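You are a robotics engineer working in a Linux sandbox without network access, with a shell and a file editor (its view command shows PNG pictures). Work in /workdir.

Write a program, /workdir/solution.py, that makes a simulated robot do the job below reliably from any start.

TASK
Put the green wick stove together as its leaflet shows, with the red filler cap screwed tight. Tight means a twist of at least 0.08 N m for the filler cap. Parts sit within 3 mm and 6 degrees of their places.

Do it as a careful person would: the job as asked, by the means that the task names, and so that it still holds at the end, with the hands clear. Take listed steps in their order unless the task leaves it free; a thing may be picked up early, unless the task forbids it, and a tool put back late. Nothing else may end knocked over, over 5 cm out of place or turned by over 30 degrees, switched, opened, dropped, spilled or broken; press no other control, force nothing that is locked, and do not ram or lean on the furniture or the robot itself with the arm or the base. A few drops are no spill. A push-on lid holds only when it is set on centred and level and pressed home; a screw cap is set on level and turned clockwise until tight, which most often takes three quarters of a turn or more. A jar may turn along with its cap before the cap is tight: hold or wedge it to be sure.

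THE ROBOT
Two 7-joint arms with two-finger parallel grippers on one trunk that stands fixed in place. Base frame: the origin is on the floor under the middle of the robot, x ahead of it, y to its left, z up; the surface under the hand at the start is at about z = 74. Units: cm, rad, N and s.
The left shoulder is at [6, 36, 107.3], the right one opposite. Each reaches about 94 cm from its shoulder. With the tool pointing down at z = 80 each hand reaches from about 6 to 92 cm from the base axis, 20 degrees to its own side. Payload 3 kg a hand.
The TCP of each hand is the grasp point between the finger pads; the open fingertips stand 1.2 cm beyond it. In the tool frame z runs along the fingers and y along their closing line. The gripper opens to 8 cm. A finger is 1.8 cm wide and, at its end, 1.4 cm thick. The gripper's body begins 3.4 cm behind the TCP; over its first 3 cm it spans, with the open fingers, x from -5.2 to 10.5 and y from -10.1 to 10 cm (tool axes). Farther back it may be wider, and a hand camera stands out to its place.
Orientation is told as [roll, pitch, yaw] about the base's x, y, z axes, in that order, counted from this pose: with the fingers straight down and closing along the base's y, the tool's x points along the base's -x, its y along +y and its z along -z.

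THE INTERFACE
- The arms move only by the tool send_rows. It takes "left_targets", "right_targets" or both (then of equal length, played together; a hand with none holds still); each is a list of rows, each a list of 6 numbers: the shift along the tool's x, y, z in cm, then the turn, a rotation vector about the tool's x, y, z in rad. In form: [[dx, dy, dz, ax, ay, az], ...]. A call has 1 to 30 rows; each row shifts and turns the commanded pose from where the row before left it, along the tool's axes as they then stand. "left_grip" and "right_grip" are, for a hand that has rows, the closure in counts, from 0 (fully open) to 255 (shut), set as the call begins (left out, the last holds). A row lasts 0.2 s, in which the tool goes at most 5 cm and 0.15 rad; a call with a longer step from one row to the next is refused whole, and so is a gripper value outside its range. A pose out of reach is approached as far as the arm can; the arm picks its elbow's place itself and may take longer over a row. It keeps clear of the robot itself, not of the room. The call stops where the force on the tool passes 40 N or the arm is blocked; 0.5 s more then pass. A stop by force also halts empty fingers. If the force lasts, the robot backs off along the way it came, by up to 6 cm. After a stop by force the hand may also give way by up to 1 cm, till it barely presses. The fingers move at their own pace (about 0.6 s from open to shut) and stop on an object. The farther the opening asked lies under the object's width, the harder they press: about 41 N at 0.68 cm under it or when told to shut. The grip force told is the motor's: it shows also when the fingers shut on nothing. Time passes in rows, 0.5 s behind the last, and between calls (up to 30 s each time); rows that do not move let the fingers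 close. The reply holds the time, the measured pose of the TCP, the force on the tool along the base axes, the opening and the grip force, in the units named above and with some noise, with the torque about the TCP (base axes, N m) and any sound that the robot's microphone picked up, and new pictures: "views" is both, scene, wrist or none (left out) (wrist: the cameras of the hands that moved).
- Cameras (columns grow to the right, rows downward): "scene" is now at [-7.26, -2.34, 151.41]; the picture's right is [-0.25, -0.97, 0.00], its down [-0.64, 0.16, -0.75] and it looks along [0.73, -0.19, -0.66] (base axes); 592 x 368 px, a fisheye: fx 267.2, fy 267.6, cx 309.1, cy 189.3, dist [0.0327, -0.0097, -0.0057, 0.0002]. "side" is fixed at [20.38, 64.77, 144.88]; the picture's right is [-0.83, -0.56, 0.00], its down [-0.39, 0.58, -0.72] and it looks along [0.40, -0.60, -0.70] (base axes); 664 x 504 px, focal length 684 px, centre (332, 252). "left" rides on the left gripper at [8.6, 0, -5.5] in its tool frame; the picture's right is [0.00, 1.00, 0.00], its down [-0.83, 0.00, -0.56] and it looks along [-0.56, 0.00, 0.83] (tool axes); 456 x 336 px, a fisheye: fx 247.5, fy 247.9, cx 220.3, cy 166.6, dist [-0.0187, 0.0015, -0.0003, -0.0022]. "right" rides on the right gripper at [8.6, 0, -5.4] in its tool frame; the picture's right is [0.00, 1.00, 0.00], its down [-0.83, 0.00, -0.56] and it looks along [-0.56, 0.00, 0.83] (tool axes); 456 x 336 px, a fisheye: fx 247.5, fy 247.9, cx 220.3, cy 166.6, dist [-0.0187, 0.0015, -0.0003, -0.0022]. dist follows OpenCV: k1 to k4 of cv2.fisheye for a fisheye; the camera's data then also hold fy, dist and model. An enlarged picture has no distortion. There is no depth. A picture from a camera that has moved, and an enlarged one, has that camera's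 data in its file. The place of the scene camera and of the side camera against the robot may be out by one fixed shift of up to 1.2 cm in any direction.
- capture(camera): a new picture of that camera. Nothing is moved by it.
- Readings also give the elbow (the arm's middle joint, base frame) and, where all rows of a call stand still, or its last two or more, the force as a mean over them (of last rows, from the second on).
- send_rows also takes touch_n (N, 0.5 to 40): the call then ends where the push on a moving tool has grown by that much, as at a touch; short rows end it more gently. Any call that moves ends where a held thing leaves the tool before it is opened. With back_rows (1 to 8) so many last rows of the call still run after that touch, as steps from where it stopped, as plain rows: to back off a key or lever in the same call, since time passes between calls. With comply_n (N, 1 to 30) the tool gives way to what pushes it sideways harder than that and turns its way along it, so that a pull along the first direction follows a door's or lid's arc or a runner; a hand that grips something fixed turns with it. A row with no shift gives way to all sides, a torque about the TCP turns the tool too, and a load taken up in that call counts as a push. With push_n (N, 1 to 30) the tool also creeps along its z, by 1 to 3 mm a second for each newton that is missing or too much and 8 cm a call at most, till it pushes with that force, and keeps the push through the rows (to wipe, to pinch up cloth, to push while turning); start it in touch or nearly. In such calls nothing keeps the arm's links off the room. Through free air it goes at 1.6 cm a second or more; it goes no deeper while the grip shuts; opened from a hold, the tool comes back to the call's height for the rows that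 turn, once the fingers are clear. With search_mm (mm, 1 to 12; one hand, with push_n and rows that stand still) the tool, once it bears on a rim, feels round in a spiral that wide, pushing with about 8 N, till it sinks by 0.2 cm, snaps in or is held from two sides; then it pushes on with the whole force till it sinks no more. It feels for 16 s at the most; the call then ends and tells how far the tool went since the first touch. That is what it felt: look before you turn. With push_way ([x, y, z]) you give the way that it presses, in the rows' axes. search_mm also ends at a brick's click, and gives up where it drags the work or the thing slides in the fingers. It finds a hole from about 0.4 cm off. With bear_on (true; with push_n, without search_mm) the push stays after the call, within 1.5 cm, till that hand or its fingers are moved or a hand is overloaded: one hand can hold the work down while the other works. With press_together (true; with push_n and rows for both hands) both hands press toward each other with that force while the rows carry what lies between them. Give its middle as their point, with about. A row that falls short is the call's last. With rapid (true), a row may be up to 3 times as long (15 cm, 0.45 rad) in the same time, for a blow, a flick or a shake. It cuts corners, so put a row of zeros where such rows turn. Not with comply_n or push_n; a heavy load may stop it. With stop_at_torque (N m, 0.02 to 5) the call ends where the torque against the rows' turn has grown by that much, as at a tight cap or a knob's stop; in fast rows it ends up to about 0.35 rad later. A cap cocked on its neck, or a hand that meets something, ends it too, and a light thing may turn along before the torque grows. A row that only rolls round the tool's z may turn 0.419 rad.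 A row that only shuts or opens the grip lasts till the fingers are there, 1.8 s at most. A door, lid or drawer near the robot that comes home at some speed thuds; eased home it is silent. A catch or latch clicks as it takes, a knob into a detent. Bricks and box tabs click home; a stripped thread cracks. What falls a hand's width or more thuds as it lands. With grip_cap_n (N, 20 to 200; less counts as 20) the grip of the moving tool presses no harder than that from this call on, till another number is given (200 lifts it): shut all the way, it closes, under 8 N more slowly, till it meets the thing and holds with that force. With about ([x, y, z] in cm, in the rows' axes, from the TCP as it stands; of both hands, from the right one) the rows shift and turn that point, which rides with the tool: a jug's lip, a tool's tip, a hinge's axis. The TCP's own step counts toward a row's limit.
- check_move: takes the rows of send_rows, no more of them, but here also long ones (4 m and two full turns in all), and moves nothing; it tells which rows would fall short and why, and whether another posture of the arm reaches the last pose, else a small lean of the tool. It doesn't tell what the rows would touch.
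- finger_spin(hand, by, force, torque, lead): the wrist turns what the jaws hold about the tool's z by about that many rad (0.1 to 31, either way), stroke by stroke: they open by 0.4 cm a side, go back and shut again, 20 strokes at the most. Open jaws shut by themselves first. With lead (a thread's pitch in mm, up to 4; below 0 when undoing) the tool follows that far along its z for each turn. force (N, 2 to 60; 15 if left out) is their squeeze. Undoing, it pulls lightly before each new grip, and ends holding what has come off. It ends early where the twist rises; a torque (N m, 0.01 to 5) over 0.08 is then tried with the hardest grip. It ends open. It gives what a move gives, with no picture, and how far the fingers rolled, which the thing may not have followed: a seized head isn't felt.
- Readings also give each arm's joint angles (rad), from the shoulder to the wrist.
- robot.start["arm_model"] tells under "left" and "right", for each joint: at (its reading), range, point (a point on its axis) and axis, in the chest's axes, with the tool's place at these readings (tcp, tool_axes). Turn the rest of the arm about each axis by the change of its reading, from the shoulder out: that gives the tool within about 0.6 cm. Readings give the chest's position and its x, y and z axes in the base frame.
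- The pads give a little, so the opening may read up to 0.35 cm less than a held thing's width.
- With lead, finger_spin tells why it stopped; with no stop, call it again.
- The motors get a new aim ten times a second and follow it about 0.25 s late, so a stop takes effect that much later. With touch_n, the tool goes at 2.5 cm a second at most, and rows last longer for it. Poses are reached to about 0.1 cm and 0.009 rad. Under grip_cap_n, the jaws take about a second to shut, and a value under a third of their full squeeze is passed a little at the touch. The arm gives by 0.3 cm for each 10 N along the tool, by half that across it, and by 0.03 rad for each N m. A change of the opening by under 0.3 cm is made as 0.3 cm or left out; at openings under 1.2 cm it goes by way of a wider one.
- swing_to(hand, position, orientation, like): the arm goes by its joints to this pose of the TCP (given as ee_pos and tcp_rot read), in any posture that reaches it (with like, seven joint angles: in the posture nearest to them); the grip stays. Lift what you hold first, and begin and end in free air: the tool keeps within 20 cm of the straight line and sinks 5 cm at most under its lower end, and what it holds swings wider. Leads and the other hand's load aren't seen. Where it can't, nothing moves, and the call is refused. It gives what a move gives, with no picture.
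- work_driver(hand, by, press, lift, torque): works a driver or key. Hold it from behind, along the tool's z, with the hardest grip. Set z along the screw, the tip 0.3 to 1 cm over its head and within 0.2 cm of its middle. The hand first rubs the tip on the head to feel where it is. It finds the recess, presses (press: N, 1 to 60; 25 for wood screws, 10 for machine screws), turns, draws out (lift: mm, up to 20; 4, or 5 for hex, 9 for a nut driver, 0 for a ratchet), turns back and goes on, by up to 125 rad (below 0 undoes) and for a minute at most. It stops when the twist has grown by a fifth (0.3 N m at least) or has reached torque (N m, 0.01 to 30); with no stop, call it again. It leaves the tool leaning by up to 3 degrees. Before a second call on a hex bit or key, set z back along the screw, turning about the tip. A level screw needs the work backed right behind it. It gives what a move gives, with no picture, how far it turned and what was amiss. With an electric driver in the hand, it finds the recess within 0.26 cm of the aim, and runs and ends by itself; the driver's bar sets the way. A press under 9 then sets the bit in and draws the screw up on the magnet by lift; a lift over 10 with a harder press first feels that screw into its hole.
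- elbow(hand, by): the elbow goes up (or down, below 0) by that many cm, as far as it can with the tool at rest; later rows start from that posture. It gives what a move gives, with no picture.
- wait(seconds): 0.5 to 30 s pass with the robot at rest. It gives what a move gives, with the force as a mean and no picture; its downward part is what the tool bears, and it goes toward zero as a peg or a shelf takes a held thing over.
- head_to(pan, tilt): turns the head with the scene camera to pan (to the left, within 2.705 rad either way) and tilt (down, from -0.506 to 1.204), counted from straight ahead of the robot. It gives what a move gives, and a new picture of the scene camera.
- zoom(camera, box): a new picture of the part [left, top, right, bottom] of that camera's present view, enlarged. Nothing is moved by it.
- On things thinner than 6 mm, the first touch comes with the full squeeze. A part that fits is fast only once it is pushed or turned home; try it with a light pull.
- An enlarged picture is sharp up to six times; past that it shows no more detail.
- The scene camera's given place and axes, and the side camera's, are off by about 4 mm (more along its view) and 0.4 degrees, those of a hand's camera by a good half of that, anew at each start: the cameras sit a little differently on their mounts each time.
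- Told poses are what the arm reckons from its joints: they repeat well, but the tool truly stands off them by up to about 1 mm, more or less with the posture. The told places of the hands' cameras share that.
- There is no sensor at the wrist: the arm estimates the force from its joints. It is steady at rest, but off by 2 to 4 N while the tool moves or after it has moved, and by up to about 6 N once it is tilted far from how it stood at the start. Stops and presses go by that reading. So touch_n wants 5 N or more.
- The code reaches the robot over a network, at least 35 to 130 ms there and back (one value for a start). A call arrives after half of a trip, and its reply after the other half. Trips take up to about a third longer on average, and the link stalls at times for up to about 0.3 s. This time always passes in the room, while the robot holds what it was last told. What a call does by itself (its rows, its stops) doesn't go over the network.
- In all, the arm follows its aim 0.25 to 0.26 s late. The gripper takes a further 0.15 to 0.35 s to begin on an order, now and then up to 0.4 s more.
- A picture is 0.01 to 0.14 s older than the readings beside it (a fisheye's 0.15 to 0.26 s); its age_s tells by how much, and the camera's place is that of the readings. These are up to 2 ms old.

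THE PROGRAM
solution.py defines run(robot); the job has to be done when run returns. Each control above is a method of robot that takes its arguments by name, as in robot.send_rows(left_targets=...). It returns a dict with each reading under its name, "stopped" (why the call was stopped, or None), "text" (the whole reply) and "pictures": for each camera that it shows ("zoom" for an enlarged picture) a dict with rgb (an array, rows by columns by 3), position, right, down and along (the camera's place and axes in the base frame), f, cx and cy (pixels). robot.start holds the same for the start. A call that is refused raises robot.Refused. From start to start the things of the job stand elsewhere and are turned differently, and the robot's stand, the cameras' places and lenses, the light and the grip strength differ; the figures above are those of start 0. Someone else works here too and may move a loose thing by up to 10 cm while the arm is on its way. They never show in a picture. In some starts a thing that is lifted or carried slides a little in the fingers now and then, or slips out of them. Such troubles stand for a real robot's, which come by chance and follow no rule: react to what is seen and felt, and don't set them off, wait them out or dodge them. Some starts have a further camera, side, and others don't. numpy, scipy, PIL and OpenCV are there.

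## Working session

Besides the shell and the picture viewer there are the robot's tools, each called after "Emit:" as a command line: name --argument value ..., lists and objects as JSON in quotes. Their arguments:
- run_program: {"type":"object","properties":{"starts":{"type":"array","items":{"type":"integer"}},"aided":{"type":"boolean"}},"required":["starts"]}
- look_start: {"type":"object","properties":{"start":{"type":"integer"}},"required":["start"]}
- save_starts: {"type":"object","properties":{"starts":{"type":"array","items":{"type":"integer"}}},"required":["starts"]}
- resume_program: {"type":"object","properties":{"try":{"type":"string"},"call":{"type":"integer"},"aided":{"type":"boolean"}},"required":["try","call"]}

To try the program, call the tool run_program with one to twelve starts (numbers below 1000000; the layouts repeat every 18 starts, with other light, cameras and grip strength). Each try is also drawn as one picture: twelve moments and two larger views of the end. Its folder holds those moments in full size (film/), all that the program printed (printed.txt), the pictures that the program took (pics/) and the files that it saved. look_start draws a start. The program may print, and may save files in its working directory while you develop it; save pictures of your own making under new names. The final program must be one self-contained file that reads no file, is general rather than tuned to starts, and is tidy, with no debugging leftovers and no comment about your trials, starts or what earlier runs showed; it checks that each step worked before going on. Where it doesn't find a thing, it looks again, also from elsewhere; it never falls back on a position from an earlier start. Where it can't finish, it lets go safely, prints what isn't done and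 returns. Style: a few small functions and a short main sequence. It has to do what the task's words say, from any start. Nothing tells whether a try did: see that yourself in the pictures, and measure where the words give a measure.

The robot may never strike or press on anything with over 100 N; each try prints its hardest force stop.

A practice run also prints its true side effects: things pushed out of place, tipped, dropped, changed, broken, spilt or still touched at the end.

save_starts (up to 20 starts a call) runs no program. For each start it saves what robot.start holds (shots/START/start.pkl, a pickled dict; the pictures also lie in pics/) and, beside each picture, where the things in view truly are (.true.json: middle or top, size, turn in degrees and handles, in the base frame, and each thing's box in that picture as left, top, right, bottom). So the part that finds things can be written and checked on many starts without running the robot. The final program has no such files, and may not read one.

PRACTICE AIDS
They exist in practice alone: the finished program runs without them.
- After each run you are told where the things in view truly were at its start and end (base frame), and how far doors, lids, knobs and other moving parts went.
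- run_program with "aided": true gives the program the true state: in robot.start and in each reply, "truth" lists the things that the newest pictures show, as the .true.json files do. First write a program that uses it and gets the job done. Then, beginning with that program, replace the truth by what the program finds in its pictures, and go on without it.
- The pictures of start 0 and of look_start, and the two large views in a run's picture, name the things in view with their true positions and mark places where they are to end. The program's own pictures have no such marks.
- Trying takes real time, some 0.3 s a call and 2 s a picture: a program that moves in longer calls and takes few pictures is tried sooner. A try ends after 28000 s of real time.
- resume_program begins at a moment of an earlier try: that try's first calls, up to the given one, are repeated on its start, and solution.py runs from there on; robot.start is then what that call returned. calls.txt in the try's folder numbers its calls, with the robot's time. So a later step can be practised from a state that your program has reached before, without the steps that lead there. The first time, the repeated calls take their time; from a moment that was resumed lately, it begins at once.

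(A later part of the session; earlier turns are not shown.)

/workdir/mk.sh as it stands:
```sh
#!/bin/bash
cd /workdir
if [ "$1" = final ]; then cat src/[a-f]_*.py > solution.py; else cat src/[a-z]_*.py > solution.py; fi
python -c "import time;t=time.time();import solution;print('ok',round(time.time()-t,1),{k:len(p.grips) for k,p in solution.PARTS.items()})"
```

```bash
cd /workdir && cat src/e_*.py
```

```text
# ---------------------------------------------------------------- finding things

SURVEY_ORDER = ("heat shield", *LEGS, "outer chimney", "inner chimney", "burner ring", "pan support", "filler cap")


def calibrate(bench, camera, views, doubt):
    """Learns a camera's mount and colour cast from views of the base; gives the base's pose."""
    def place(unknowns, view):
        seen = view.pose @ inv(frame(unknowns[:, 6:9], unknowns[:, 9:])) @ inv(view.pose)
        return seen @ nudge(base, unknowns[:, :6], BASE.middle)

    base = bench.poses["base"]
    fits = [refine(BASE, views, place, doubt, np.geomspace(reach, 0.05, 14)) for reach in (0.6, 1.0, 1.8)]
    unknowns, agreed = max(fits, key=lambda fit: fit[1])
    if agreed < 0.6:
        raise Trouble(f"the {camera.name} camera's views of the base don't agree")
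    base = nudge(base, unknowns[:6], BASE.middle)
    camera.error = camera.error @ frame(unknowns[6:9], unknowns[9:])
    wood = apply(base, around(np.radians(np.r_[35:145, 215:325]), 11.5))
    tones = [[view.read(tone, view.project(wood)) for tone in view.tones()[:2]] for view in views]
    tones = np.concatenate(tones, axis=1)
    camera.tint = camera.tint + np.median(tones[:, tones[0] > np.median(tones[0])], axis=1) - [0.22, -0.33]
    return base


def neck_side(pose, views):
    """Of the three turns of the base at which its sockets fit, the one at which the neck does."""
    options = pose @ spin(THIRDS)
    mouths = apply(options, NECK + around(ROUND, 0.6) + 6 * UP)
    green = sum(view.read(view.map(View.colour, "green"), view.project(mouths)).mean(-1) for view in views)
    return options[green.argmin()]


def glimpse_base(bench, near, pan):
    """The base's pose in a close view of the head camera, and that view."""
    views = bench.head_views([place_of(near) + BASE.middle], 15, pan)
    merit, pose = search(BASE, views, bench.guesses("base", place_of(near), (3, 3), 0.6), LEVEL)
    if merit < 0.5:
        raise Trouble("the base is not in view")
    return neck_side(pose, views), views[0]


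def find_base(bench, pan):
    """Finds the base with the head camera, then fixes its pose and all three cameras' mounts from close by."""
    middle = around(np.array(pan), 58.0) + BOARD_TOP * UP
    rough = search(BASE, bench.head_views([middle], 55, pan), bench.guesses("base", middle, (36, 40), 2.0), LEVEL)[1]
    bench.poses["base"] = glimpse_base(bench, rough, pan)[0]
    for arm in bench.arms[::-1]:
        views = bench.views_of(arm, "base", (9.0, 15.0, 9.0), 3.0)
        guesses = frame(grid((0, 0, 0), (3, 3, 0), 0.5)) @ bench.poses["base"]
        bench.poses["base"] = neck_side(search(BASE, views, guesses, LEVEL)[1], views)
        bench.poses["base"] = calibrate(bench, arm.camera, views, (*LEVEL, 0.25, 0.25, 0.4, 0.005, 0.005, 0.005))
    seen, view = glimpse_base(bench, bench.poses["base"], 0.0)
    shift = inv(view.pose) @ frame(place_of(bench.poses["base"]) - place_of(seen)) @ view.pose
    bench.head.error, view.pose = bench.head.error @ shift, view.pose @ shift
    calibrate(bench, bench.head, [view], (1e-4,) * 6 + (0.8, 0.8, 0.8, 0.005, 0.005, 0.005))


def track_base(bench, arm, viewpoints=0):
    """Follows the base, which slides when it is pushed, from here or from new viewpoints; gives how far it has gone."""
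    believed, earlier = bench.poses["base"], []
    if viewpoints:
        earlier = bench.views_of(arm, "base", [9.0] * (viewpoints - 1))
        bench.visit(arm, "base", earlier)
    for span, step, turns in ((1, 0.33, np.arange(-0.1, 0.11, 0.05)), (12, 1.0, np.arange(-0.9, 0.91, 0.15))):
        views = [*earlier, bench.look(arm, "base", margin=span + 1, share=0.1)]
        guesses = frame(grid((0, 0, 0), (span, span, 0), step))[:, None] @ believed @ spin(turns)
        merit, pose = refit(BASE, views, believed, guesses, (0.3, 0.3, 0.005, 0.001, 0.001, 0.03))
        if merit > 0.52:
            bench.shift_base(pose)
            break
    return norm(place_of(bench.poses["base"]) - place_of(believed))


def spot(bench, name, views, guesses, doubt=(1, 1, 0.3, 0.1, 0.1, 0.3), least=0.45):
    """Notes where a thing is if one of the guesses leads to it; tells whether one did."""
    if len(guesses):
        for view in views:
            view.screens = bench.bodies(but=(name,))
        merit, pose = search(shape_of(name), views, guesses, doubt)
        if merit > least:
            bench.poses[name] = pose
            return True
    return False


def spot_leg(bench, name, views):
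    """Notes where a leg stands: in its hole of the rack, or else somewhere on the board."""
    board, upright = bench.poses["board"], (0.3, 0.3, 0.1, 0.01, 0.01, 0.01)
    if not spot(bench, name, views, board @ frame(grid(RACK_HOLES[LEGS.index(name)], (0.6, 0.6, 0), 0.3)), upright, 0.3):
        places = grid((0, 0, 0), (12, 43, 0), 0.5)
        spot(bench, name, views, board @ frame(places[cKDTree(RACK_HOLES).query(places)[0] > 2.5]), upright, 0.55)


def survey(bench):
    """Notes where the board, the leaflet and the loose parts are, as the head camera shows them."""
    middle = place_of(bench.poses["base"])
    tiles = bench.head_views([middle + (2, y, 2) for y in (-44, -15, 14, 38)], 23)
    under_base = frame(grid((0, 0, 0), (10, 10, 0), 1.0)) @ bench.poses["base"]
    if "board" not in bench.poses and not spot(bench, "board", tiles, under_base, LEVEL, 0.0):
        raise Trouble("the parts board is not in view")
    beyond = middle + (30, 12, 0)
    spot(bench, "leaflet", bench.head_views([beyond + 12 * UP], 42), bench.guesses("leaflet", beyond, (14, 24), 1.5), LEVEL)
    loose = [name for name in SURVEY_ORDER if name not in bench.mounted]
    for name in loose:
        bench.poses.pop(name, None)
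    for name in loose:
        if name in LEGS:
            spot_leg(bench, name, tiles)
        else:
            spot(bench, name, tiles, bench.guesses(name, middle + (0, -5, 0), (24, 54), 1.0))


def sightings(bench, name, view, middle, span, least):
    """Tries the likeliest poses of a part in a wide view: resting on the ground, or perched on other things."""
    if spot(bench, name, [view], bench.guesses(name, middle, (span, span), 0.7), least=least):
        yield
    if spot(bench, name, [view], bench.perches(name, middle, span), LOOSE, max(least, 0.55)):
        yield


def sweep(bench, name):
    """Looks for a part from above with the hand cameras, along the whole board and beside it."""
    for y, x in [(y, x) for y in (-45, -20, 15, 38) for x in (-12, 12)]:
        point = place_of(bench.poses["base"]) + (x, y, 0)
        arm = bench.nearest_arm(point)
        poses = frame(grid(point + 30 * UP, (12, 12, 0), 6))[:, None] @ spin(ROUND[::2]) @ DOWN
        aim = (poses @ arm.mount @ lift(42.0))[..., :2, 3]
        cost = bench.cost(arm, poses, 8.0, 0.0) + 0.2 * norm(aim - point[:2], axis=-1)
        if np.isfinite(cost.min()):
            bench.travel(arm, poses.reshape(-1, 4, 4)[cost.argmin()])
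            bench.link.call("wait", seconds=0.5)
            view = arm.camera.enlarge(arm.pose @ arm.mount, point[None], 19)
            yield from sightings(bench, name, view, point, 16, 0.5 if name in LEGS else 0.62)


def mouth(pose, view):
    """How much darker than its rim the middle of the cap's foot is, where the foot faces the camera."""
    rings = apply(pose, np.array([around(ROUND, radius) for radius in (1.25, 0.7)]))
    rim, hollow = np.log(view.read(view.image, view.project(rings))[..., 0]).mean(1)
    return max(-unit(apply(inv(pose), view.eye[None]))[0, 2], 0) * (rim - hollow - 0.14)


def top_row(pose, view):
    """How plainly the row of holes shows that is whole only at the outer chimney's top."""
    eye = apply(inv(pose), view.eye[None])[0]
    band = around(np.arctan2(eye[1], eye[0]) + np.linspace(-0.7, 0.7, 60), 2.75) + np.outer([8.68, 8.74, 8.8], UP)[:, None]
    return np.log(view.read(view.image, view.project(apply(pose, band)))[..., 1]).std(-1).mean()


def right_way_up(shape, pose, views):
    """Of a pose and its end-for-end twin, the one that the views bear out."""
    twins = pose, pose @ frame(2 * shape.middle) @ pitch(np.pi)
    if shape is not CAP and min(map(tilt_of, twins)) < 0.8:
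        return min(twins, key=tilt_of)
    if shape is CAP or shape is OUTER:
        return max(twins, key=lambda twin: sum((mouth if shape is CAP else top_row)(twin, view) for view in views))
    return max((settle(shape, views, twin, SNUG) for twin in twins), key=merit_of)[1]


def fit_nearby(bench, name, views):
    """Gives (merit, pose) for a part about where it is believed to be: as it was, askew, or fallen over."""
    shape, believed = shape_of(name), bench.poses[name]
    slides = np.arange(0.4 if tilt_of(believed) < 0.3 else -2.8, 3.1, 0.4)
    fit = refit(shape, views, believed, frame(grid((0, 0, 0), (1.2, 1.2, 0.4), 0.4)) @ believed, SNUG, slides)
    if fit[0] < 0.75 or tilt_of(fit[1]) > 0.1:
        askew = nudge(believed, DICE.normal(size=(2400, 6)) * [1, 1, 1, 0.2, 0.2, 0.2], shape.middle)
        for guesses in (askew, bench.guesses(name, bench.middle(name), (1.5, 1.5), 0.5)):
            if len(guesses):
                fit = max(fit, search(shape, views, guesses, LOOSE), key=merit_of)
    return fit


def inspect(bench, name, earlier=()):
    """Fits a part in two close views, and in two more if there is doubt; gives the views if it is there."""
    shape, believed = shape_of(name), bench.poses[name]
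    arm = bench.nearest_arm(bench.middle(name))
    on_stove = norm((bench.middle(name) - bench.middle("base"))[:2]) < BASE.radius
    if shape is SUPPORT:
        track_base(bench, arm, viewpoints=3)
    views = bench.views_of(arm, name, earlier=earlier)
    if on_stove and shape is not SUPPORT:
        track_base(bench, arm)
    merit, pose = fit_nearby(bench, name, views)
    strayed = cKDTree(apply(believed, shape.cloud)).query(apply(pose, shape.cloud))[0].max() > 2
    least = SURE[shape] - 0.08 * (tilt_of(pose) > 0.8 or (on_stove or shape is LEG) and not strayed)
    taken = any(other is shape and norm(apply(place, shape.middle[None]) - apply(pose, shape.middle[None])) < 1.5
                for other, place in bench.bodies(but=(name,)))
    sure = merit > least and bench.headroom(name, pose) > -0.6 and not taken
    if not earlier and merit > 0.45 and (strayed or not sure):
        bench.poses[name] = pose
        return inspect(bench, name, views[:1])
    if not sure:
        return None
    bench.note(name, right_way_up(shape, pose, views))
    return views


def whereabouts(bench, name):
    """Tries one idea after another of where a part is: as noted, near there, on the board, in its seat, or elsewhere."""
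    if name in bench.poses:
        yield
        for span in (14, 20):
            middle = bench.middle(name)
            arm = bench.nearest_arm(middle)
            bench.visit(arm, name, distance=span + 2)
            yield from sightings(bench, name, bench.look(arm, name, margin=span), middle, span, 0.45)
    survey(bench)
    if name in bench.poses:
        yield
    for seat in bench.free_seats(name):
        bench.poses[name] = seat
        yield
    del bench.poses[name]
    yield from sweep(bench, name)


def locate(bench, name):
    """Finds a part exactly; gives the views that show it."""
    for _ in whereabouts(bench, name):
        views = inspect(bench, name)
        if views:
            return views
    bench.poses.pop(name, None)
    raise Trouble(f"the {name} is nowhere to be seen")
```

```bash
cd /workdir && cat src/f_*.py
```

```text
# ---------------------------------------------------------------- planning

def is_seated(bench, name):
    shape, pose = shape_of(name), bench.poses[name]
    top = 2 * shape.middle[None]
    misses = (apply(bench.free_seats(name), top) - apply(pose, top))[:, 0]
    fits = (norm(misses[:, :2], axis=1) < (1.0 if shape is LEG else 0.3)) & (np.abs(misses[:, 2]) < 0.25)
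    return fits.any() and tilt_of(pose) < np.radians(5) and (shape is not CAP or bench.tight)


def free_spots(bench, name, ways, shun=None):
    """A few roomy places on the board to set a part down, the nearer the better, but well away from a shunned part."""
    shape, board = shape_of(name), bench.poses["board"]
    border = shape.cloud[:, 0].max() + 1.5 if tilt_of(ways[0]) < 0.1 else shape.radius + 1
    places = apply(board, grid((0, 0, 0), (12.25 - border, 43 - border, 0), 1.5))
    places[:, 2] = BOARD_TOP
    cloud = bench.cloud(place_of(board), 80, but=(name,))
    room = cKDTree(cloud[cloud[:, 2] > BOARD_TOP + 0.2, :2]).query(places[:, :2])[0] - border
    reach = np.min([norm(places - arm.shoulder, axis=1) for arm in bench.arms], axis=0)
    merit = np.minimum(room, 7) - 0.08 * norm(places - bench.middle(name), axis=1)
    usable = (room > 0) & (reach < 78)
    if shun:
        usable &= norm(places - bench.middle(shun), axis=1) > 26
    return [spot @ way for spot in distinct(BASE, frame(places[usable]), merit[usable], 12)[::2] for way in ways]


def handy_lies(bench, name):
    """Places to lay a part from which a hand can take it by its top and stand it up, the easiest first."""
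    part = PARTS[name]
    lying = rests(part.shape)[np.abs(rests(part.shape)[:, 2, 2]) < 0.1]
    spots = np.reshape(free_spots(bench, name, lying), (-1, len(lying), 4, 4))
    by_top = spin(np.array([0, np.pi]))[:, None] @ part.grips[np.abs(part.leans - np.pi / 4) < 0.01]
    costs = np.ravel([np.minimum(*(bench.cost(arm, ways[:, None, None] @ by_top, part.approach, 10.0, but=(name,))
                                   for arm in bench.arms)).min((1, 2)) for ways in spots])
    return [spots.reshape(-1, 4, 4)[k] for k in np.argsort(costs)[:10] if costs[k] < costs.min() + 0.4]


def goals(bench, name):
    """Where to take a part, by preference: to its seat, upright onto the board, or to a handier place.

    The cap is too low for the hand to lean far, so it is righted by steps and tips the rest of each by itself.
    """
    shape, pose = shape_of(name), bench.poses[name]
    yield bench.free_seats(name)[:1], True
    if shape is not LEG:
        yield free_spots(bench, name, [np.eye(4)]), False
    if tilt_of(pose) > 0.8:
        if shape is CAP:
            yield free_spots(bench, name, grounded(CAP, spin(ROUND[::4]) @ pitch(tilt_of(pose) - 1.2))), False
        yield handy_lies(bench, name), False
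    elif shape is not LEG:
        yield free_spots(bench, name, [grounded(shape, pose)]), False


def transfers(bench, arm, name, places, final):
    """The cheapest ways for an arm to bring a part to one of some places: tool poses at both ends, and the rise there."""
    part, pose = PARTS[name], bench.poses[name]
    picks = pose @ spin(part.turns)[:, None] @ part.grips
    taking = bench.cost(arm, picks, part.approach, 10.0, but=(name,)) + part.weakness
    if tilt_of(pose) > 0.1:
        taking += 4 * np.abs(picks[..., 2, 1])
    usable = np.isfinite(taking.min(0)) & (part.leans < (part.steepest if final else np.inf))
    picks, taking = picks[:, usable], taking[:, usable]
    rise = max(part.stages[0], 17.0 * (name in LEGS)) + 3 if final else 8.0
    options = []
    for rank, goal in enumerate(places if usable.any() else ()):
        sets = goal @ spin(part.turns)[:, None] @ part.grips[usable]
        setting = bench.cost(arm, sets, part.release, rise, but=(name,)) + 0.1 * rank
        rim = apply(goal, around(ROUND, part.shape.cloud[:, 0].max()) + 2.5 * UP)
        setting += 3 * bench.hidden(name, rim, place_of(sets @ arm.mount).reshape(-1, 3)).reshape(setting.shape)
        options += [(taking[a, k] + setting[b, k], picks[a, k], sets[b, k]) for k in range(usable.sum())
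                    for a in np.argsort(taking[:, k])[:2] for b in np.argsort(setting[:, k])[:2]]
    return [(start, end, rise) for cost, start, end in sorted(options, key=lambda option: option[0])[:25] if cost < np.inf]


def plan(bench, name, choices):
    """Gives an arm, the tool's pose on a part, one of the goals and whether that is the seat; None if there is no way."""
    pose = bench.poses[name]
    if PARTS[name].turns is ROUND:
        pose = bench.poses[name] = pose @ spin(np.arctan2(pose[2, 1], pose[2, 0]))
    nearest = bench.nearest_arm(bench.middle(name))
    for places, final in choices:
        for arm in (nearest, bench.other_arm(nearest)):
            for start, end, rise in transfers(bench, arm, name, places, final):
                if norm(place_of(arm.pose) - place_of(start)) > 35:
                    bench.visit(arm, name)
                if arm.can_pass([lift(10.0) @ start, start, lift(10.0) @ start, lift(rise) @ end, end]):
                    grip = inv(pose) @ start
                    return arm, grip, end @ inv(grip), final
    return None


def slides(bench, arm, name, shifts):
    """What it costs to take a part after each of a row of shifts; infinite from where it would be blocked or stray."""
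    part, pose = PARTS[name], bench.poses[name]
    body = apply(pose, part.shape.cloud)
    others = bench.cloud(bench.middle(name), 45, but=(name,))
    room, air = (cKDTree(others[others[:, 2] > body[:, 2].min() + height, :2]).query((body + shifts[:, None])[..., :2])[0]
                 .min(1, initial=enough) for height, enough in ((0.3, 5), (6, 12)))
    on_board = apply(inv(bench.poses["board"]), bench.middle(name) + shifts)[:, :2]
    stray = norm(np.maximum(np.abs(on_board) - BOARD.cloud.max(0)[:2] + 3, 0), axis=1)
    free = np.logical_and.accumulate((room > min(room[0], 0.6) - 0.4) & (stray < stray[0] + 1))
    picks = (pose @ spin(part.turns)[:, None] @ part.grips).reshape(-1, 4, 4)
    picks = picks[np.argsort(np.minimum(arm.strain(picks), 9) + 20 * np.abs(picks[:, 2, 1]))[:100]]
    taking = bench.cost(arm, frame(shifts)[:, None] @ picks, part.approach, 10.0, but=(name,)).min(1)
    return np.where(free, np.minimum(taking, 13 - 0.5 * air) - 0.3 * room, np.inf)


def behind(bench, arm, name, way):
    """The handiest poses of the shut fingers behind a part that is to be pushed one way, and what they cost."""
    body, middle = apply(bench.poses[name], shape_of(name).cloud), bench.middle(name)
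    rear = middle + way * ((body - middle) @ way).min() - UP * (middle[2] - body[:, 2].min())
    aside = np.cross(UP, way) * max(((body - middle) @ np.cross(UP, way)).max() - 1.5, 0)
    leans = frame(turn=[(0, 0, 0), *around(ROUND[::3], 0.4), *around(ROUND[::3], 0.8)])
    tools = (spin(np.arctan2(way[1], way[0])) @ leans[:, None] @ spin(ROUND[::3]) @ DOWN).reshape(-1, 4, 4)
    tips = apply(tools, hand_shape(0.0).cloud[hand_shape(0.0).cloud[:, 2] > 0])
    tools = frame(rear - np.outer((tips @ way).max(1), way) - np.outer(tips[..., 2].min(1), UP)) @ tools
    places = np.clip(np.ptp(body[:, 2]) / 2 - 0.5, 0.35, 2) * UP - np.outer([0.4, 1.6], way)
    tools = frame(places + np.outer([0, 1, -1], aside)[:, None])[:, :, None] @ tools
    costs = (bench.cost(arm, tools, 0.0, 10.0) + np.reshape([0, 1, 1], (3, 1, 1))).ravel()
    best = np.argsort(costs)[:40]
    return tools.reshape(-1, 4, 4)[best], costs[best]


def plan_push(bench, arm, name):
    """Gives the tool's pose behind a part, and the push along or across it that best brings it into the open."""
    axis, lengths, options = bench.poses[name][:3, 2], np.arange(0, 17, 1.5), []
    for way in around(np.arctan2(axis[1], axis[0]) + ROUND[::6]):
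        shifts = np.outer(lengths, way)
        tools, costs = behind(bench, arm, name, way)
        passing = np.maximum.accumulate(bench.cost(arm, frame(shifts + way)[:, None] @ tools, 0.0, 10.0, but=(name,)))
        costs = np.maximum(costs, passing) + (slides(bench, arm, name, shifts) + 0.1 * lengths)[:, None]
        options += [(cost.min(), tools[cost.argmin()], shift + way) for cost, shift in zip(costs[2:], shifts[2:])]
    for cost, start, shift in sorted(options, key=lambda option: option[0])[:8]:
        if cost < np.inf and arm.can_pass([lift(10.0) @ start, start, frame(shift) @ start]):
            return start, shift
    raise Trouble(f"there is no way to take the {name}")


# ---------------------------------------------------------------- handling

def same_turn(name, pose, like):
    turns = PARTS[name].turns
    return respin(pose, like, np.radians(np.arange(0, 360, 0.1)) if turns is ROUND else turns)


def confirm(bench, arm, name, views):
    """Takes a further view of a part that is about to be gripped, to see that it has stayed put."""
    shape, pose = shape_of(name), bench.poses[name]
    view = bench.look(arm, name, share=0.4)
    merit, found = settle(shape, [view], pose, SNUG)
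    if merit < 0.5 or norm(place_of(found) - place_of(pose)) > 0.6:
        raise Trouble(f"the {name} is no longer where it was")
    bench.note(name, settle(shape, [*views, view], pose, SNUG)[1])


def examine(bench, arm):
    """Measures how the held part sits in the fingers."""
    name, part = arm.holding, PARTS[arm.holding]
    if arm.grips:
        view = bench.look(arm, name, arm.pose @ arm.held, 2.0, share=0.4)
        down = UP @ arm.pose[:3, :3] * -1
        slides = frame(np.outer(np.arange(-0.6, 3.1, 0.3), down))[:, None] @ pitch(np.arange(-0.3, 0.31, 0.05))
        guesses = arm.pose @ frame(grid((0, 0, 0), (0.6, 0, 0), 0.3))[:, None, None] @ slides @ arm.held
        merit, pose = refit(part.shape, [view], arm.pose @ arm.held, guesses, SNUG, -np.arange(0.4, 3.1, 0.4))
        if merit > 0.5:
            arm.held = same_turn(name, inv(arm.pose) @ pose, arm.held)
            bench.poses[name] = arm.pose @ arm.held
            return
    raise Trouble(f"the {name} is not in the fingers as it should be")


def unscrew(bench, arm):
    """Frees a cap that sits badly on its neck."""
    bench.tight = False
    bench.link.call("finger_spin", hand=arm.side, by=-25, force=20, torque=0.3, lead=-3)
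    if not arm.grips:
        raise Trouble("the filler cap does not come off")


def pick(bench, arm, name, grip, views):
    part = PARTS[name]
    top = apply(bench.poses[name], part.shape.cloud)[:, 2].max()
    tool = bench.poses[name] @ grip
    bench.travel(arm, lift(top + 4.0 - tool[2, 3]) @ tool)
    arm.grip(part.approach)
    confirm(bench, arm, name, views)
    tool = bench.poses[name] @ grip
    arm.move(frame((*place_of(tool)[:2], arm.pose[2, 3])) @ frame(-place_of(tool)) @ tool)
    if arm.feel(tool, 0.4) and arm.pose[2, 3] > tool[2, 3] + 0.3:
        raise Trouble(f"the hand touched something on its way to the {name}")
    confirm(bench, arm, name, views)
    arm.grip(0)
    arm.holding, arm.held, arm.source = name, inv(arm.pose) @ bench.poses[name], bench.poses[name]
    if part.shape is CAP and norm(place_of(bench.poses[name]) - place_of(bench.free_seats(name)[0])) < 1.8:
        unscrew(bench, arm)
    arm.move(lift(4.5) @ arm.pose, 1.0)
    examine(bench, arm)


def let_go(bench, arm):
    """Opens the fingers a little and draws them up clear of what they held."""
    name = arm.holding
    bench.poses[name] = arm.pose @ arm.held
    arm.grip(max(PARTS[name].release, arm.reading("opening")))
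    arm.holding = None
    top = apply(bench.poses[name], shape_of(name).cloud)[:, 2].max()
    arm.move(lift(max(top + 3.5 - arm.pose[2, 3], 2)) @ arm.pose, 1.0)
    arm.grip(8)


def set_down(bench, arm, goal):
    bench.travel(arm, lift(3.0) @ goal @ inv(arm.held))
    examine(bench, arm)
    arm.move(lift(1.5) @ goal @ inv(arm.held))
    arm.feel(lift(-0.7) @ goal @ inv(arm.held), 0.2)
    let_go(bench, arm)


def push_clear(bench, name):
    """Pushes a hemmed-in part into the open with the shut fingers."""
    arm = bench.nearest_arm(bench.middle(name))
    start, shift = plan_push(bench, arm, name)
    arm.grip(0)
    bench.travel(arm, lift(10.0) @ start)
    if arm.feel(start, 0.4) and arm.pose[2, 3] > start[2, 3] + 0.3:
        raise Trouble(f"the hand touched something on its way to the {name}")
    arm.drive(frame(shift) @ start, 0.3, touch_n=15)
    bench.poses[name] = frame(place_of(arm.pose) - place_of(start) - unit(shift)) @ bench.poses[name]
    arm.move(frame(-unit(shift)) @ arm.pose, 0.5)
    arm.move(lift(10.0) @ arm.pose, 1.0)
    arm.grip(8)


def screw_tight(bench, arm):
    """Turns the cap until the twist rises, and notes whether it did."""
    for _ in range(4):
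        text = bench.link.call("finger_spin", hand=arm.side, by=6.3, force=20, torque=0.13, lead=3)["text"]
        bench.tight = "torque asked for" in text
        if bench.tight:
            break


def thread_pins(bench, arm, goal):
    """Lowers the support's lugs one by one, each over its own pin, since the legs lean in their sockets."""
    tips = np.array([apply(bench.poses[leg], 2 * LEG.middle[None])[0] for leg in LEGS])
    lugs, heights = apply(goal, SOCKETS), np.full(3, 1.7)
    for k, lug in enumerate(lugs):
        aside = (tips[norm(tips - lug, axis=1).argmin()] - lug) * [1, 1, 0]
        for heights[k] in (1.7, 0.75):
            turn = Rotation.align_vectors(SOCKETS + np.outer(heights - heights.mean(), UP), SOCKETS)[0].as_rotvec()
            if arm.feel(frame(aside) @ goal @ frame(heights.mean() * UP, turn) @ inv(arm.held), 0.2):
                return
    arm.feel(lift(0.6) @ goal @ inv(arm.held), 0.2)


def right_legs(bench, arm):
    """Sways the seated support to one side and back, which stands the legs upright in their sockets."""
    middle = arm.pose
    arm.move(frame(0.8 * bench.poses["base"][:3, 0]) @ middle, 0.25)
    arm.move(middle, 0.25)


def lower(bench, arm, seat, lowest):
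    """Lines the held part up over its seat and lowers it stage by stage; tells whether it came to bear."""
    part = PARTS[arm.holding]
    for height, deeper in zip(part.stages, (*part.stages[1:], lowest)):
        examine(bench, arm)
        if part.shape is not SUPPORT and track_base(bench, arm) > 1.5:
            raise Trouble("the base has been moved")
        goal = bench.poses["base"] @ seat
        for _ in range(2):
            arm.move(lift(height) @ goal @ inv(arm.held), 0.5)
        if part.shape is SUPPORT:
            thread_pins(bench, arm, goal)
        if arm.feel(lift(deeper) @ goal @ inv(arm.held)):
            return True
    return False


def insert(bench, arm, goal):
    """Brings the held part into its seat and makes it fast there, trying again where it catches."""
    name, part = arm.holding, PARTS[arm.holding]
    seat = inv(bench.poses["base"]) @ goal
    thread = 1.0 if part.shape is CAP else 0.0
    bench.travel(arm, lift(part.stages[0] + 1.5) @ goal @ inv(arm.held))
    for _ in range(4):
        bears = lower(bench, arm, seat, thread - 0.6)
        examine(bench, arm)
        above = (inv(bench.poses["base"] @ seat) @ bench.poses[name])[2, 3]
        if bears and above < thread + 0.3:
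            break
        arm.move(lift(part.stages[0] - above) @ arm.pose, 1.0)
    else:
        raise Trouble(f"the {name} does not go into its seat")
    if part.shape is CAP:
        screw_tight(bench, arm)
        arm.held = inv(arm.pose) @ bench.poses["base"] @ seat
    if part.shape is SUPPORT:
        right_legs(bench, arm)
    let_go(bench, arm)


def carry(bench, name, views, choices):
    """Takes a part to the first of some goals to which there is a way; tells whether there was one."""
    way = plan(bench, name, choices)
    if way:
        arm, grip, goal, final = way
        pick(bench, arm, name, grip, views)
        (insert if final else set_down)(bench, arm, goal)
    return bool(way)


def make_room(bench, name):
    """Frees a hemmed-in part: sets a tall loose neighbour farther off, or else pushes the part into the open."""
    for other in ("heat shield", "outer chimney"):
        loose = other != name and other in bench.poses and other not in bench.mounted
        if loose and norm(bench.middle(other) - bench.middle(name)) < 20:
            if carry(bench, other, locate(bench, other), [(free_spots(bench, other, [np.eye(4)], name), False)]):
                return
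    push_clear(bench, name)


def put_away(bench, arm):
    """Sets the held part down where the hand has room; a leg, or what finds no room, goes back where it was."""
    name, part = arm.holding, PARTS[arm.holding]
    way = np.eye(4) if tilt_of(arm.source) < 0.8 else grounded(part.shape, arm.source)
    tools = np.array([*([] if name in LEGS else free_spots(bench, name, spin(ROUND) @ way)), arm.source]) @ inv(arm.held)
    tool = tools[np.append(bench.cost(arm, tools[:-1], part.release, 6.0), 100).argmin()]
    arm.drive(lift(6.0) @ arm.pose, 1.0)
    if not arm.can_pass([lift(6.0) @ tool, tool]):
        bench.park(arm)
    bench.travel(arm, lift(6.0) @ tool)
    arm.feel(lift(-1.0) @ tool)
    let_go(bench, arm)


def recover(bench):
    """Gets the hands empty and clear after a mishap, and the arms into a fresh posture."""
    for arm in bench.arms:
        name = arm.holding
        if name and arm.grips:
            put_away(bench, arm)
        elif name:
            lost, seats = arm.pose @ arm.held, place_of(bench.free_seats(name))
            over_seat = norm((seats - place_of(lost))[:, :2], axis=1).min() < 3
            lost[2, 3] = seats[0, 2] if over_seat else arm.source[2, 3]
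            bench.poses[name], arm.holding = lost, None
        if arm.pose[2, 3] < 100:
            arm.drive(lift(6.0) @ arm.pose, 1.0)
        arm.grip(8)
        bench.park(arm)


# ---------------------------------------------------------------- the job

def prepare(bench, attempt):
    find_base(bench, (0.0, 0.5, -0.5)[attempt % 3])
    survey(bench)
    return True


def advance(bench, attempt, name):
    """Looks at a part; tells whether it sits in its place, and otherwise takes it there or a step nearer."""
    if PARTS[name].shape is SUPPORT and attempt and name in bench.poses and not is_seated(bench, name):
        for leg in LEGS:
            inspect(bench, leg)
    views = locate(bench, name)
    if is_seated(bench, name):
        bench.mounted.append(name)
        return True
    if not carry(bench, name, views, goals(bench, name)):
        make_room(bench, name)
    return False


def withdraw(bench, attempt):
    bench.park(*bench.arms)
    return True


def persist(bench, attempts, step, *arguments):
    """Repeats a step till it tells that it is done, clearing the hands after any trouble."""
    troubled = False
    for attempt in range(attempts):
        try:
            if troubled or any(arm.holding for arm in bench.arms):
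                recover(bench)
            troubled = False
            if step(bench, attempt, *arguments):
                return True
        except Trouble as trouble:
            print(f"Trouble: {trouble}.")
            troubled = True
    return False


def run(robot):
    bench = Bench(robot)
    if persist(bench, 4, prepare):
        for name in ORDER:
            if not persist(bench, 14, advance, name):
                break
    persist(bench, 3, withdraw)
    missing = [name for name in ORDER if name not in bench.mounted]
    print("Not done: " + ", ".join(missing) if missing else "The stove is assembled.")
```

```bash
cd /workdir && cat src/z_dev.py; cat sm.py; cat endcheck.py; ls runs | tail -30
```

```text
# DEV
import time as _t, pickle as _pk, os as _os, traceback as _tb
np.set_printoptions(precision=2, suppress=True, linewidth=200)
_S = dict(bench=None, n=0, calls=0, truth={}, f=None, depth=0)
def _log(*a):
    if _S['f'] is None: _S['f'] = open('log.txt', 'w')
    b = _S['bench']
    print(f"[{_S['calls']} {b.link.readings['time_s'] if b else 0:.0f}s]", *a, file=_S['f'], flush=True)
_NAMES = {id(BASE): 'stove base', id(CAP): 'filler cap', id(RING): 'burner ring', id(INNER): 'inner chimney', id(OUTER): 'outer chimney', id(SHIELD): 'heat shield', id(LEG): 'stove leg', id(SUPPORT): 'pan support', id(BOARD): 'stove parts board', id(LEAFLET): 'stove leaflet'}
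def _cmp(shape, pose, views):
    c = apply(pose, shape.middle[None])[0]; out = f'{c} tilt {np.degrees(tilt_of(pose)):.1f}'
    T = [t for v in views for t in (v.truth or []) if t['name'] == _NAMES[id(shape)]][::-1]
    if T:
        t = min(T, key=lambda t: round(norm(c - t['centre']), 0))
        if shape is SUPPORT: c = min((apply(pose @ spin(a), np.array([[.9, 0, 1.2]]))[0] for a in THIRDS), key=lambda c: norm(c - t['centre']))
        out += f" err {c - t['centre']} true tilt {t['tilt']}"
    return out
def _draw(shape, pose, views, tag):
    ims = []
    for v in views[-4:]:
        im = v.rgb.copy(); _, px, _, sh = edges(shape, pose, v, 1, v.screens); px = px[sh & v.covers(px)]
        for x, y in np.rint(px).astype(int): im[y:y + 2, x:x + 2] = (0, 255, 255) if shape is CAP else (255, 0, 255)
        ims.append(cv2.resize(im, (456, 456)))
    _S['n'] += 1; _os.makedirs('o', exist_ok=True)
    cv2.imwrite(f"o/{_S['n']:03d}_{tag}.jpg", np.hstack(ims)[..., ::-1]); return _S['n']
def _keep(n, shape, views, extra):
    nm = {id(s): k for k, s in globals().items() if isinstance(s, Shape)}
    _pk.dump(dict(shape=nm[id(shape)], views=[dict(call=v.call, f=v.f, centre=v.centre, pose=v.pose, tint=v.tint, detail=v.detail, truth=v.truth, png=cv2.imencode('.png', v.rgb)[1], screens=[(nm.get(id(s)) or float(2 * s.blocks[0][1][1]), p) for s, p in v.screens]) for v in views], **extra), open(f'o/{n:03d}.pkl', 'wb'))
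_call = Link.call
def call(self, control, **k):
    r = _call(self, control, **k); _S['calls'] += 1; _S['last'] = r
    if r.get('stopped'): _log('   stop', control, str(r['stopped']).replace('the force on the tool changed by as much as was asked; the commanded pose now', 'TOUCH').split(' lies')[0][:110], [r.get(h + '_force') for h in ('left', 'right') if h + '_targets' in k])
    if control == 'check_move' and 'fall short' in r['text']: _log('   check', r['text'][-260:].replace('\n', ' | '))
    if control == 'finger_spin': _log('   spin', r[k['hand'] + '_ee_pos'], r[k['hand'] + '_force'], ' | '.join(l for l in r['text'].split('\n') if not l.startswith(('left_', 'right_', 'chest', 'head', 'time_s'))))
    elif 'sound' in r['text'].lower() or 'heard' in r['text'].lower(): _log('   sound', [l for l in r['text'].split('\n') if 'sound' in l.lower() or 'heard' in l.lower()])
    return r
Link.call = call
_vi = View.__init__
def vi(self, picture, *a):
    _vi(self, picture, *a); self.rgb = picture['rgb']; self.truth = _S['last'].get('truth'); self.call = _S['calls']
View.__init__ = vi
_search, _settle, _refit = search, settle, refit
def _note(shape, views, r, doubt, poses, start=None):
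    who = _tb.extract_stack()[-3].name.replace('fit_nearby', 'inspect'); n = _draw(shape, r[1], views, who); poses = poses.reshape(-1, 4, 4)
    if who != 'spot' or len(views) < 3: _keep(n, shape, views, dict(who=who, pose=r[1], merit=r[0], doubt=doubt, start=start, poses=poses.astype(np.float32) if len(poses) < 3000 else None))
    _log(f'  #{n} {who} {_NAMES[id(shape)]} {r[0]:.2f}', _cmp(shape, r[1], views))
def search(shape, views, poses, doubt, count=4):
    _S['depth'] += 1; r = _search(shape, views, poses, doubt, count); _S['depth'] -= 1
    if not _S['depth']: _note(shape, views, r, doubt, poses)
    return r
def refit(shape, views, pose, poses, doubt, *a):
    _S['depth'] += 1; r = _refit(shape, views, pose, poses, doubt, *a); _S['depth'] -= 1
    _note(shape, views, r, doubt, poses, pose); return r
def settle(shape, views, pose, doubt):
    r = _settle(shape, views, pose, doubt)
    if not _S['depth']:
        who = _tb.extract_stack()[-2].name; n = _draw(shape, r[1], views[-1:], who) if len(views) == 1 else 0
        if n: _keep(n, shape, views, dict(who=who, pose=r[1], merit=r[0], doubt=doubt, start=pose))
        if n: _log(f'  #{n} {who} {_NAMES[id(shape)]} {r[0]:.2f}', _cmp(shape, r[1], views[-1:]))
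    return r
def _wrap(name, after=None):
    f = globals()[name]
    def g(*a, **k):
        t = _t.process_time(); r = f(*a, **k)
        _log(name, *(after(a, r) if after else ())); return r
    globals()[name] = g
def _ang(arm, p):
    l, w, h = arm.angles(p); return f'{place_of(p)} lean {np.degrees(norm(l)):.0f} heading {np.degrees(h):.0f} wound {w:.1f}'
_wrap('calibrate', lambda a, r: (a[1].name, place_of(a[1].error), np.degrees(turn_of(a[1].error)), a[1].tint, place_of(r), np.degrees(turn_of(r)[2]).round(2)))
_wrap('plan_push', lambda a, r: (a[2], _ang(a[1], r[0]), 'shift', r[1]))
_wrap('push_clear')
_wrap('plan', lambda a, r: (a[1], 'NO WAY') if not r else (a[1], r[0].side, 'final' if r[3] else 'spot', 'grip', place_of(r[1]), np.degrees(tilt_of(r[1] @ DOWN)).round(), 'pick', _ang(r[0], a[0].poses[a[1]] @ r[1]), 'place', _ang(r[0], r[2] @ r[1])))
_wrap('examine', lambda a, r: ('foot in tool', place_of(a[1].held), 'axis', a[1].held[:3, 2], 'opening', a[1].reading('opening')))
_wrap('is_seated', lambda a, r: (a[1], r, place_of(inv(a[0].poses['base']) @ a[0].poses[a[1]])))
_wrap('let_go'); _wrap('recover'); _wrap('survey')
_bi = Bench.__init__
def bi(self, robot): _bi(self, robot); _S['bench'] = self
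Bench.__init__ = bi
_ti = Trouble.__init__
def ti(self, *a): _ti(self, *a); _log('TROUBLE', *a)
Trouble.__init__ = ti
_run = run
def run(robot):
    try: _run(robot)
    except Exception: _log('CRASH', _tb.format_exc()); print('CRASH')
    _log('END', _S['bench'].mounted, f'{_t.process_time():.0f}cpu')
_drive = Arm.drive
def drive(self, target, step=4.0, **k):
    if 'drops' not in _S:
        _S['rng'] = np.random.default_rng(int(self.link.robot.start['pictures']['scene']['rgb'].sum()) + 1)
        _S['drops'] = list(_S['rng'].choice(ORDER, 3, replace=False)); _log('drops', _S['drops'])
    st = [f.name for f in _tb.extract_stack()]
    if self.holding in _S['drops'] and 'travel' in st and 'insert' in st and norm((place_of(target) - place_of(self.pose))[:2]) > 6:
        _S['drops'].remove(self.holding); way = self.path(self.pose, target, 0.5); u = _S['rng'].uniform(0.05, 1)
        _drive(self, way[int(u * (len(way) - 1))], step); self.grip(min(PARTS[self.holding].width + 2, 8)); _log('   test drop', self.holding, f'{u:.2f}', place_of(self.pose @ self.held) - place_of(_S['bench'].poses['base']))
        return 'the held thing left the tool (test)'
    return _drive(self, target, step, **k)
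Arm.drive = drive
# short summary of run logs
import sys,glob,re
for d in sorted(glob.glob(f'/workdir/runs/{sys.argv[1]}*/log.txt')):
    L=open(d).read().split('\n'); print('==',d.split('/')[-2])
    for l in L:
        if re.search(r'TROUBLE|CRASH|END|sound|passed its limit|blocked|Error|left the tool|slid|slip',l) or (len(sys.argv)>2 and re.search(sys.argv[2],l)): print('  ',l[:190])
# offsets (mm) from their places, from the reported true end middles (rounded to 1 mm)
import sys, numpy as np
Z=dict(ring=83.3,inner=86.7,outer=87.1,shield=87.7,leg=87.5,support=95.1,cap=80.8)
for line in sys.stdin:
    if not line.strip(): continue
    s,*v=line.replace(',',' ').replace('|',' ').split(); v=np.array(v,float)
    base,yaw=v[:2],v[2]; p=v[3:30].reshape(9,3); syaw=v[30]
    d=lambda a,r:r*np.array([np.cos(np.radians(a)),np.sin(np.radians(a))])
    names=['ring','inner','outer','shield','leg','leg','leg','support','cap']; out=[]
    for n,q in zip(names,p):
        if n=='leg': off=min(np.linalg.norm(q[:2]-base-d(yaw+90+k*120,8)) for k in range(3))
        elif n=='cap': off=np.linalg.norm(q[:2]-base-d(yaw-90,7.4))
        elif n=='support': off=np.linalg.norm(q[:2]-base-d(syaw+90,.93))
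        else: off=np.linalg.norm(q[:2]-base)
        out.append(10*np.hypot(off,q[2]-Z[n]))
    print(s,' '.join(f'{n} {o:.1f}' for n,o in zip(names,out)),'| support turn',round((syaw-yaw+60)%120-60),'| max',round(max(out),1))
030_start52
030_start53
031_start49
032_start49
033_start0
033_start12
033_start14
033_start15
033_start2
033_start3
034_start12
034_start13
034_start14
034_start15
034_start2
034_start9
035_start2
036_start0
036_start1
036_start10
036_start11
036_start2
036_start3
036_start4
036_start5
036_start6
036_start7
036_start8
036_start9
037_start10
```

```bash
cd /workdir && ./mk.sh && tail -5 solution.py | cut -c1-150
```

```text
ok 0.4 {'filler cap': 79, 'burner ring': 15, 'inner chimney': 79, 'outer chimney': 68, 'heat shield': 54, 'pan support': 20, 'first leg': 65, 'second leg': 65, 'third leg': 65}
        _S['drops'].remove(self.holding); way = self.path(self.pose, target, 0.5); u = _S['rng'].uniform(0.05, 1)
        _drive(self, way[int(u * (len(way) - 1))], step); self.grip(min(PARTS[self.holding].width + 2, 8)); _log('   test drop', self.holding, f'{u:.2
        return 'the held thing left the tool (test)'
    return _drive(self, target, step, **k)
Arm.drive = drive
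```

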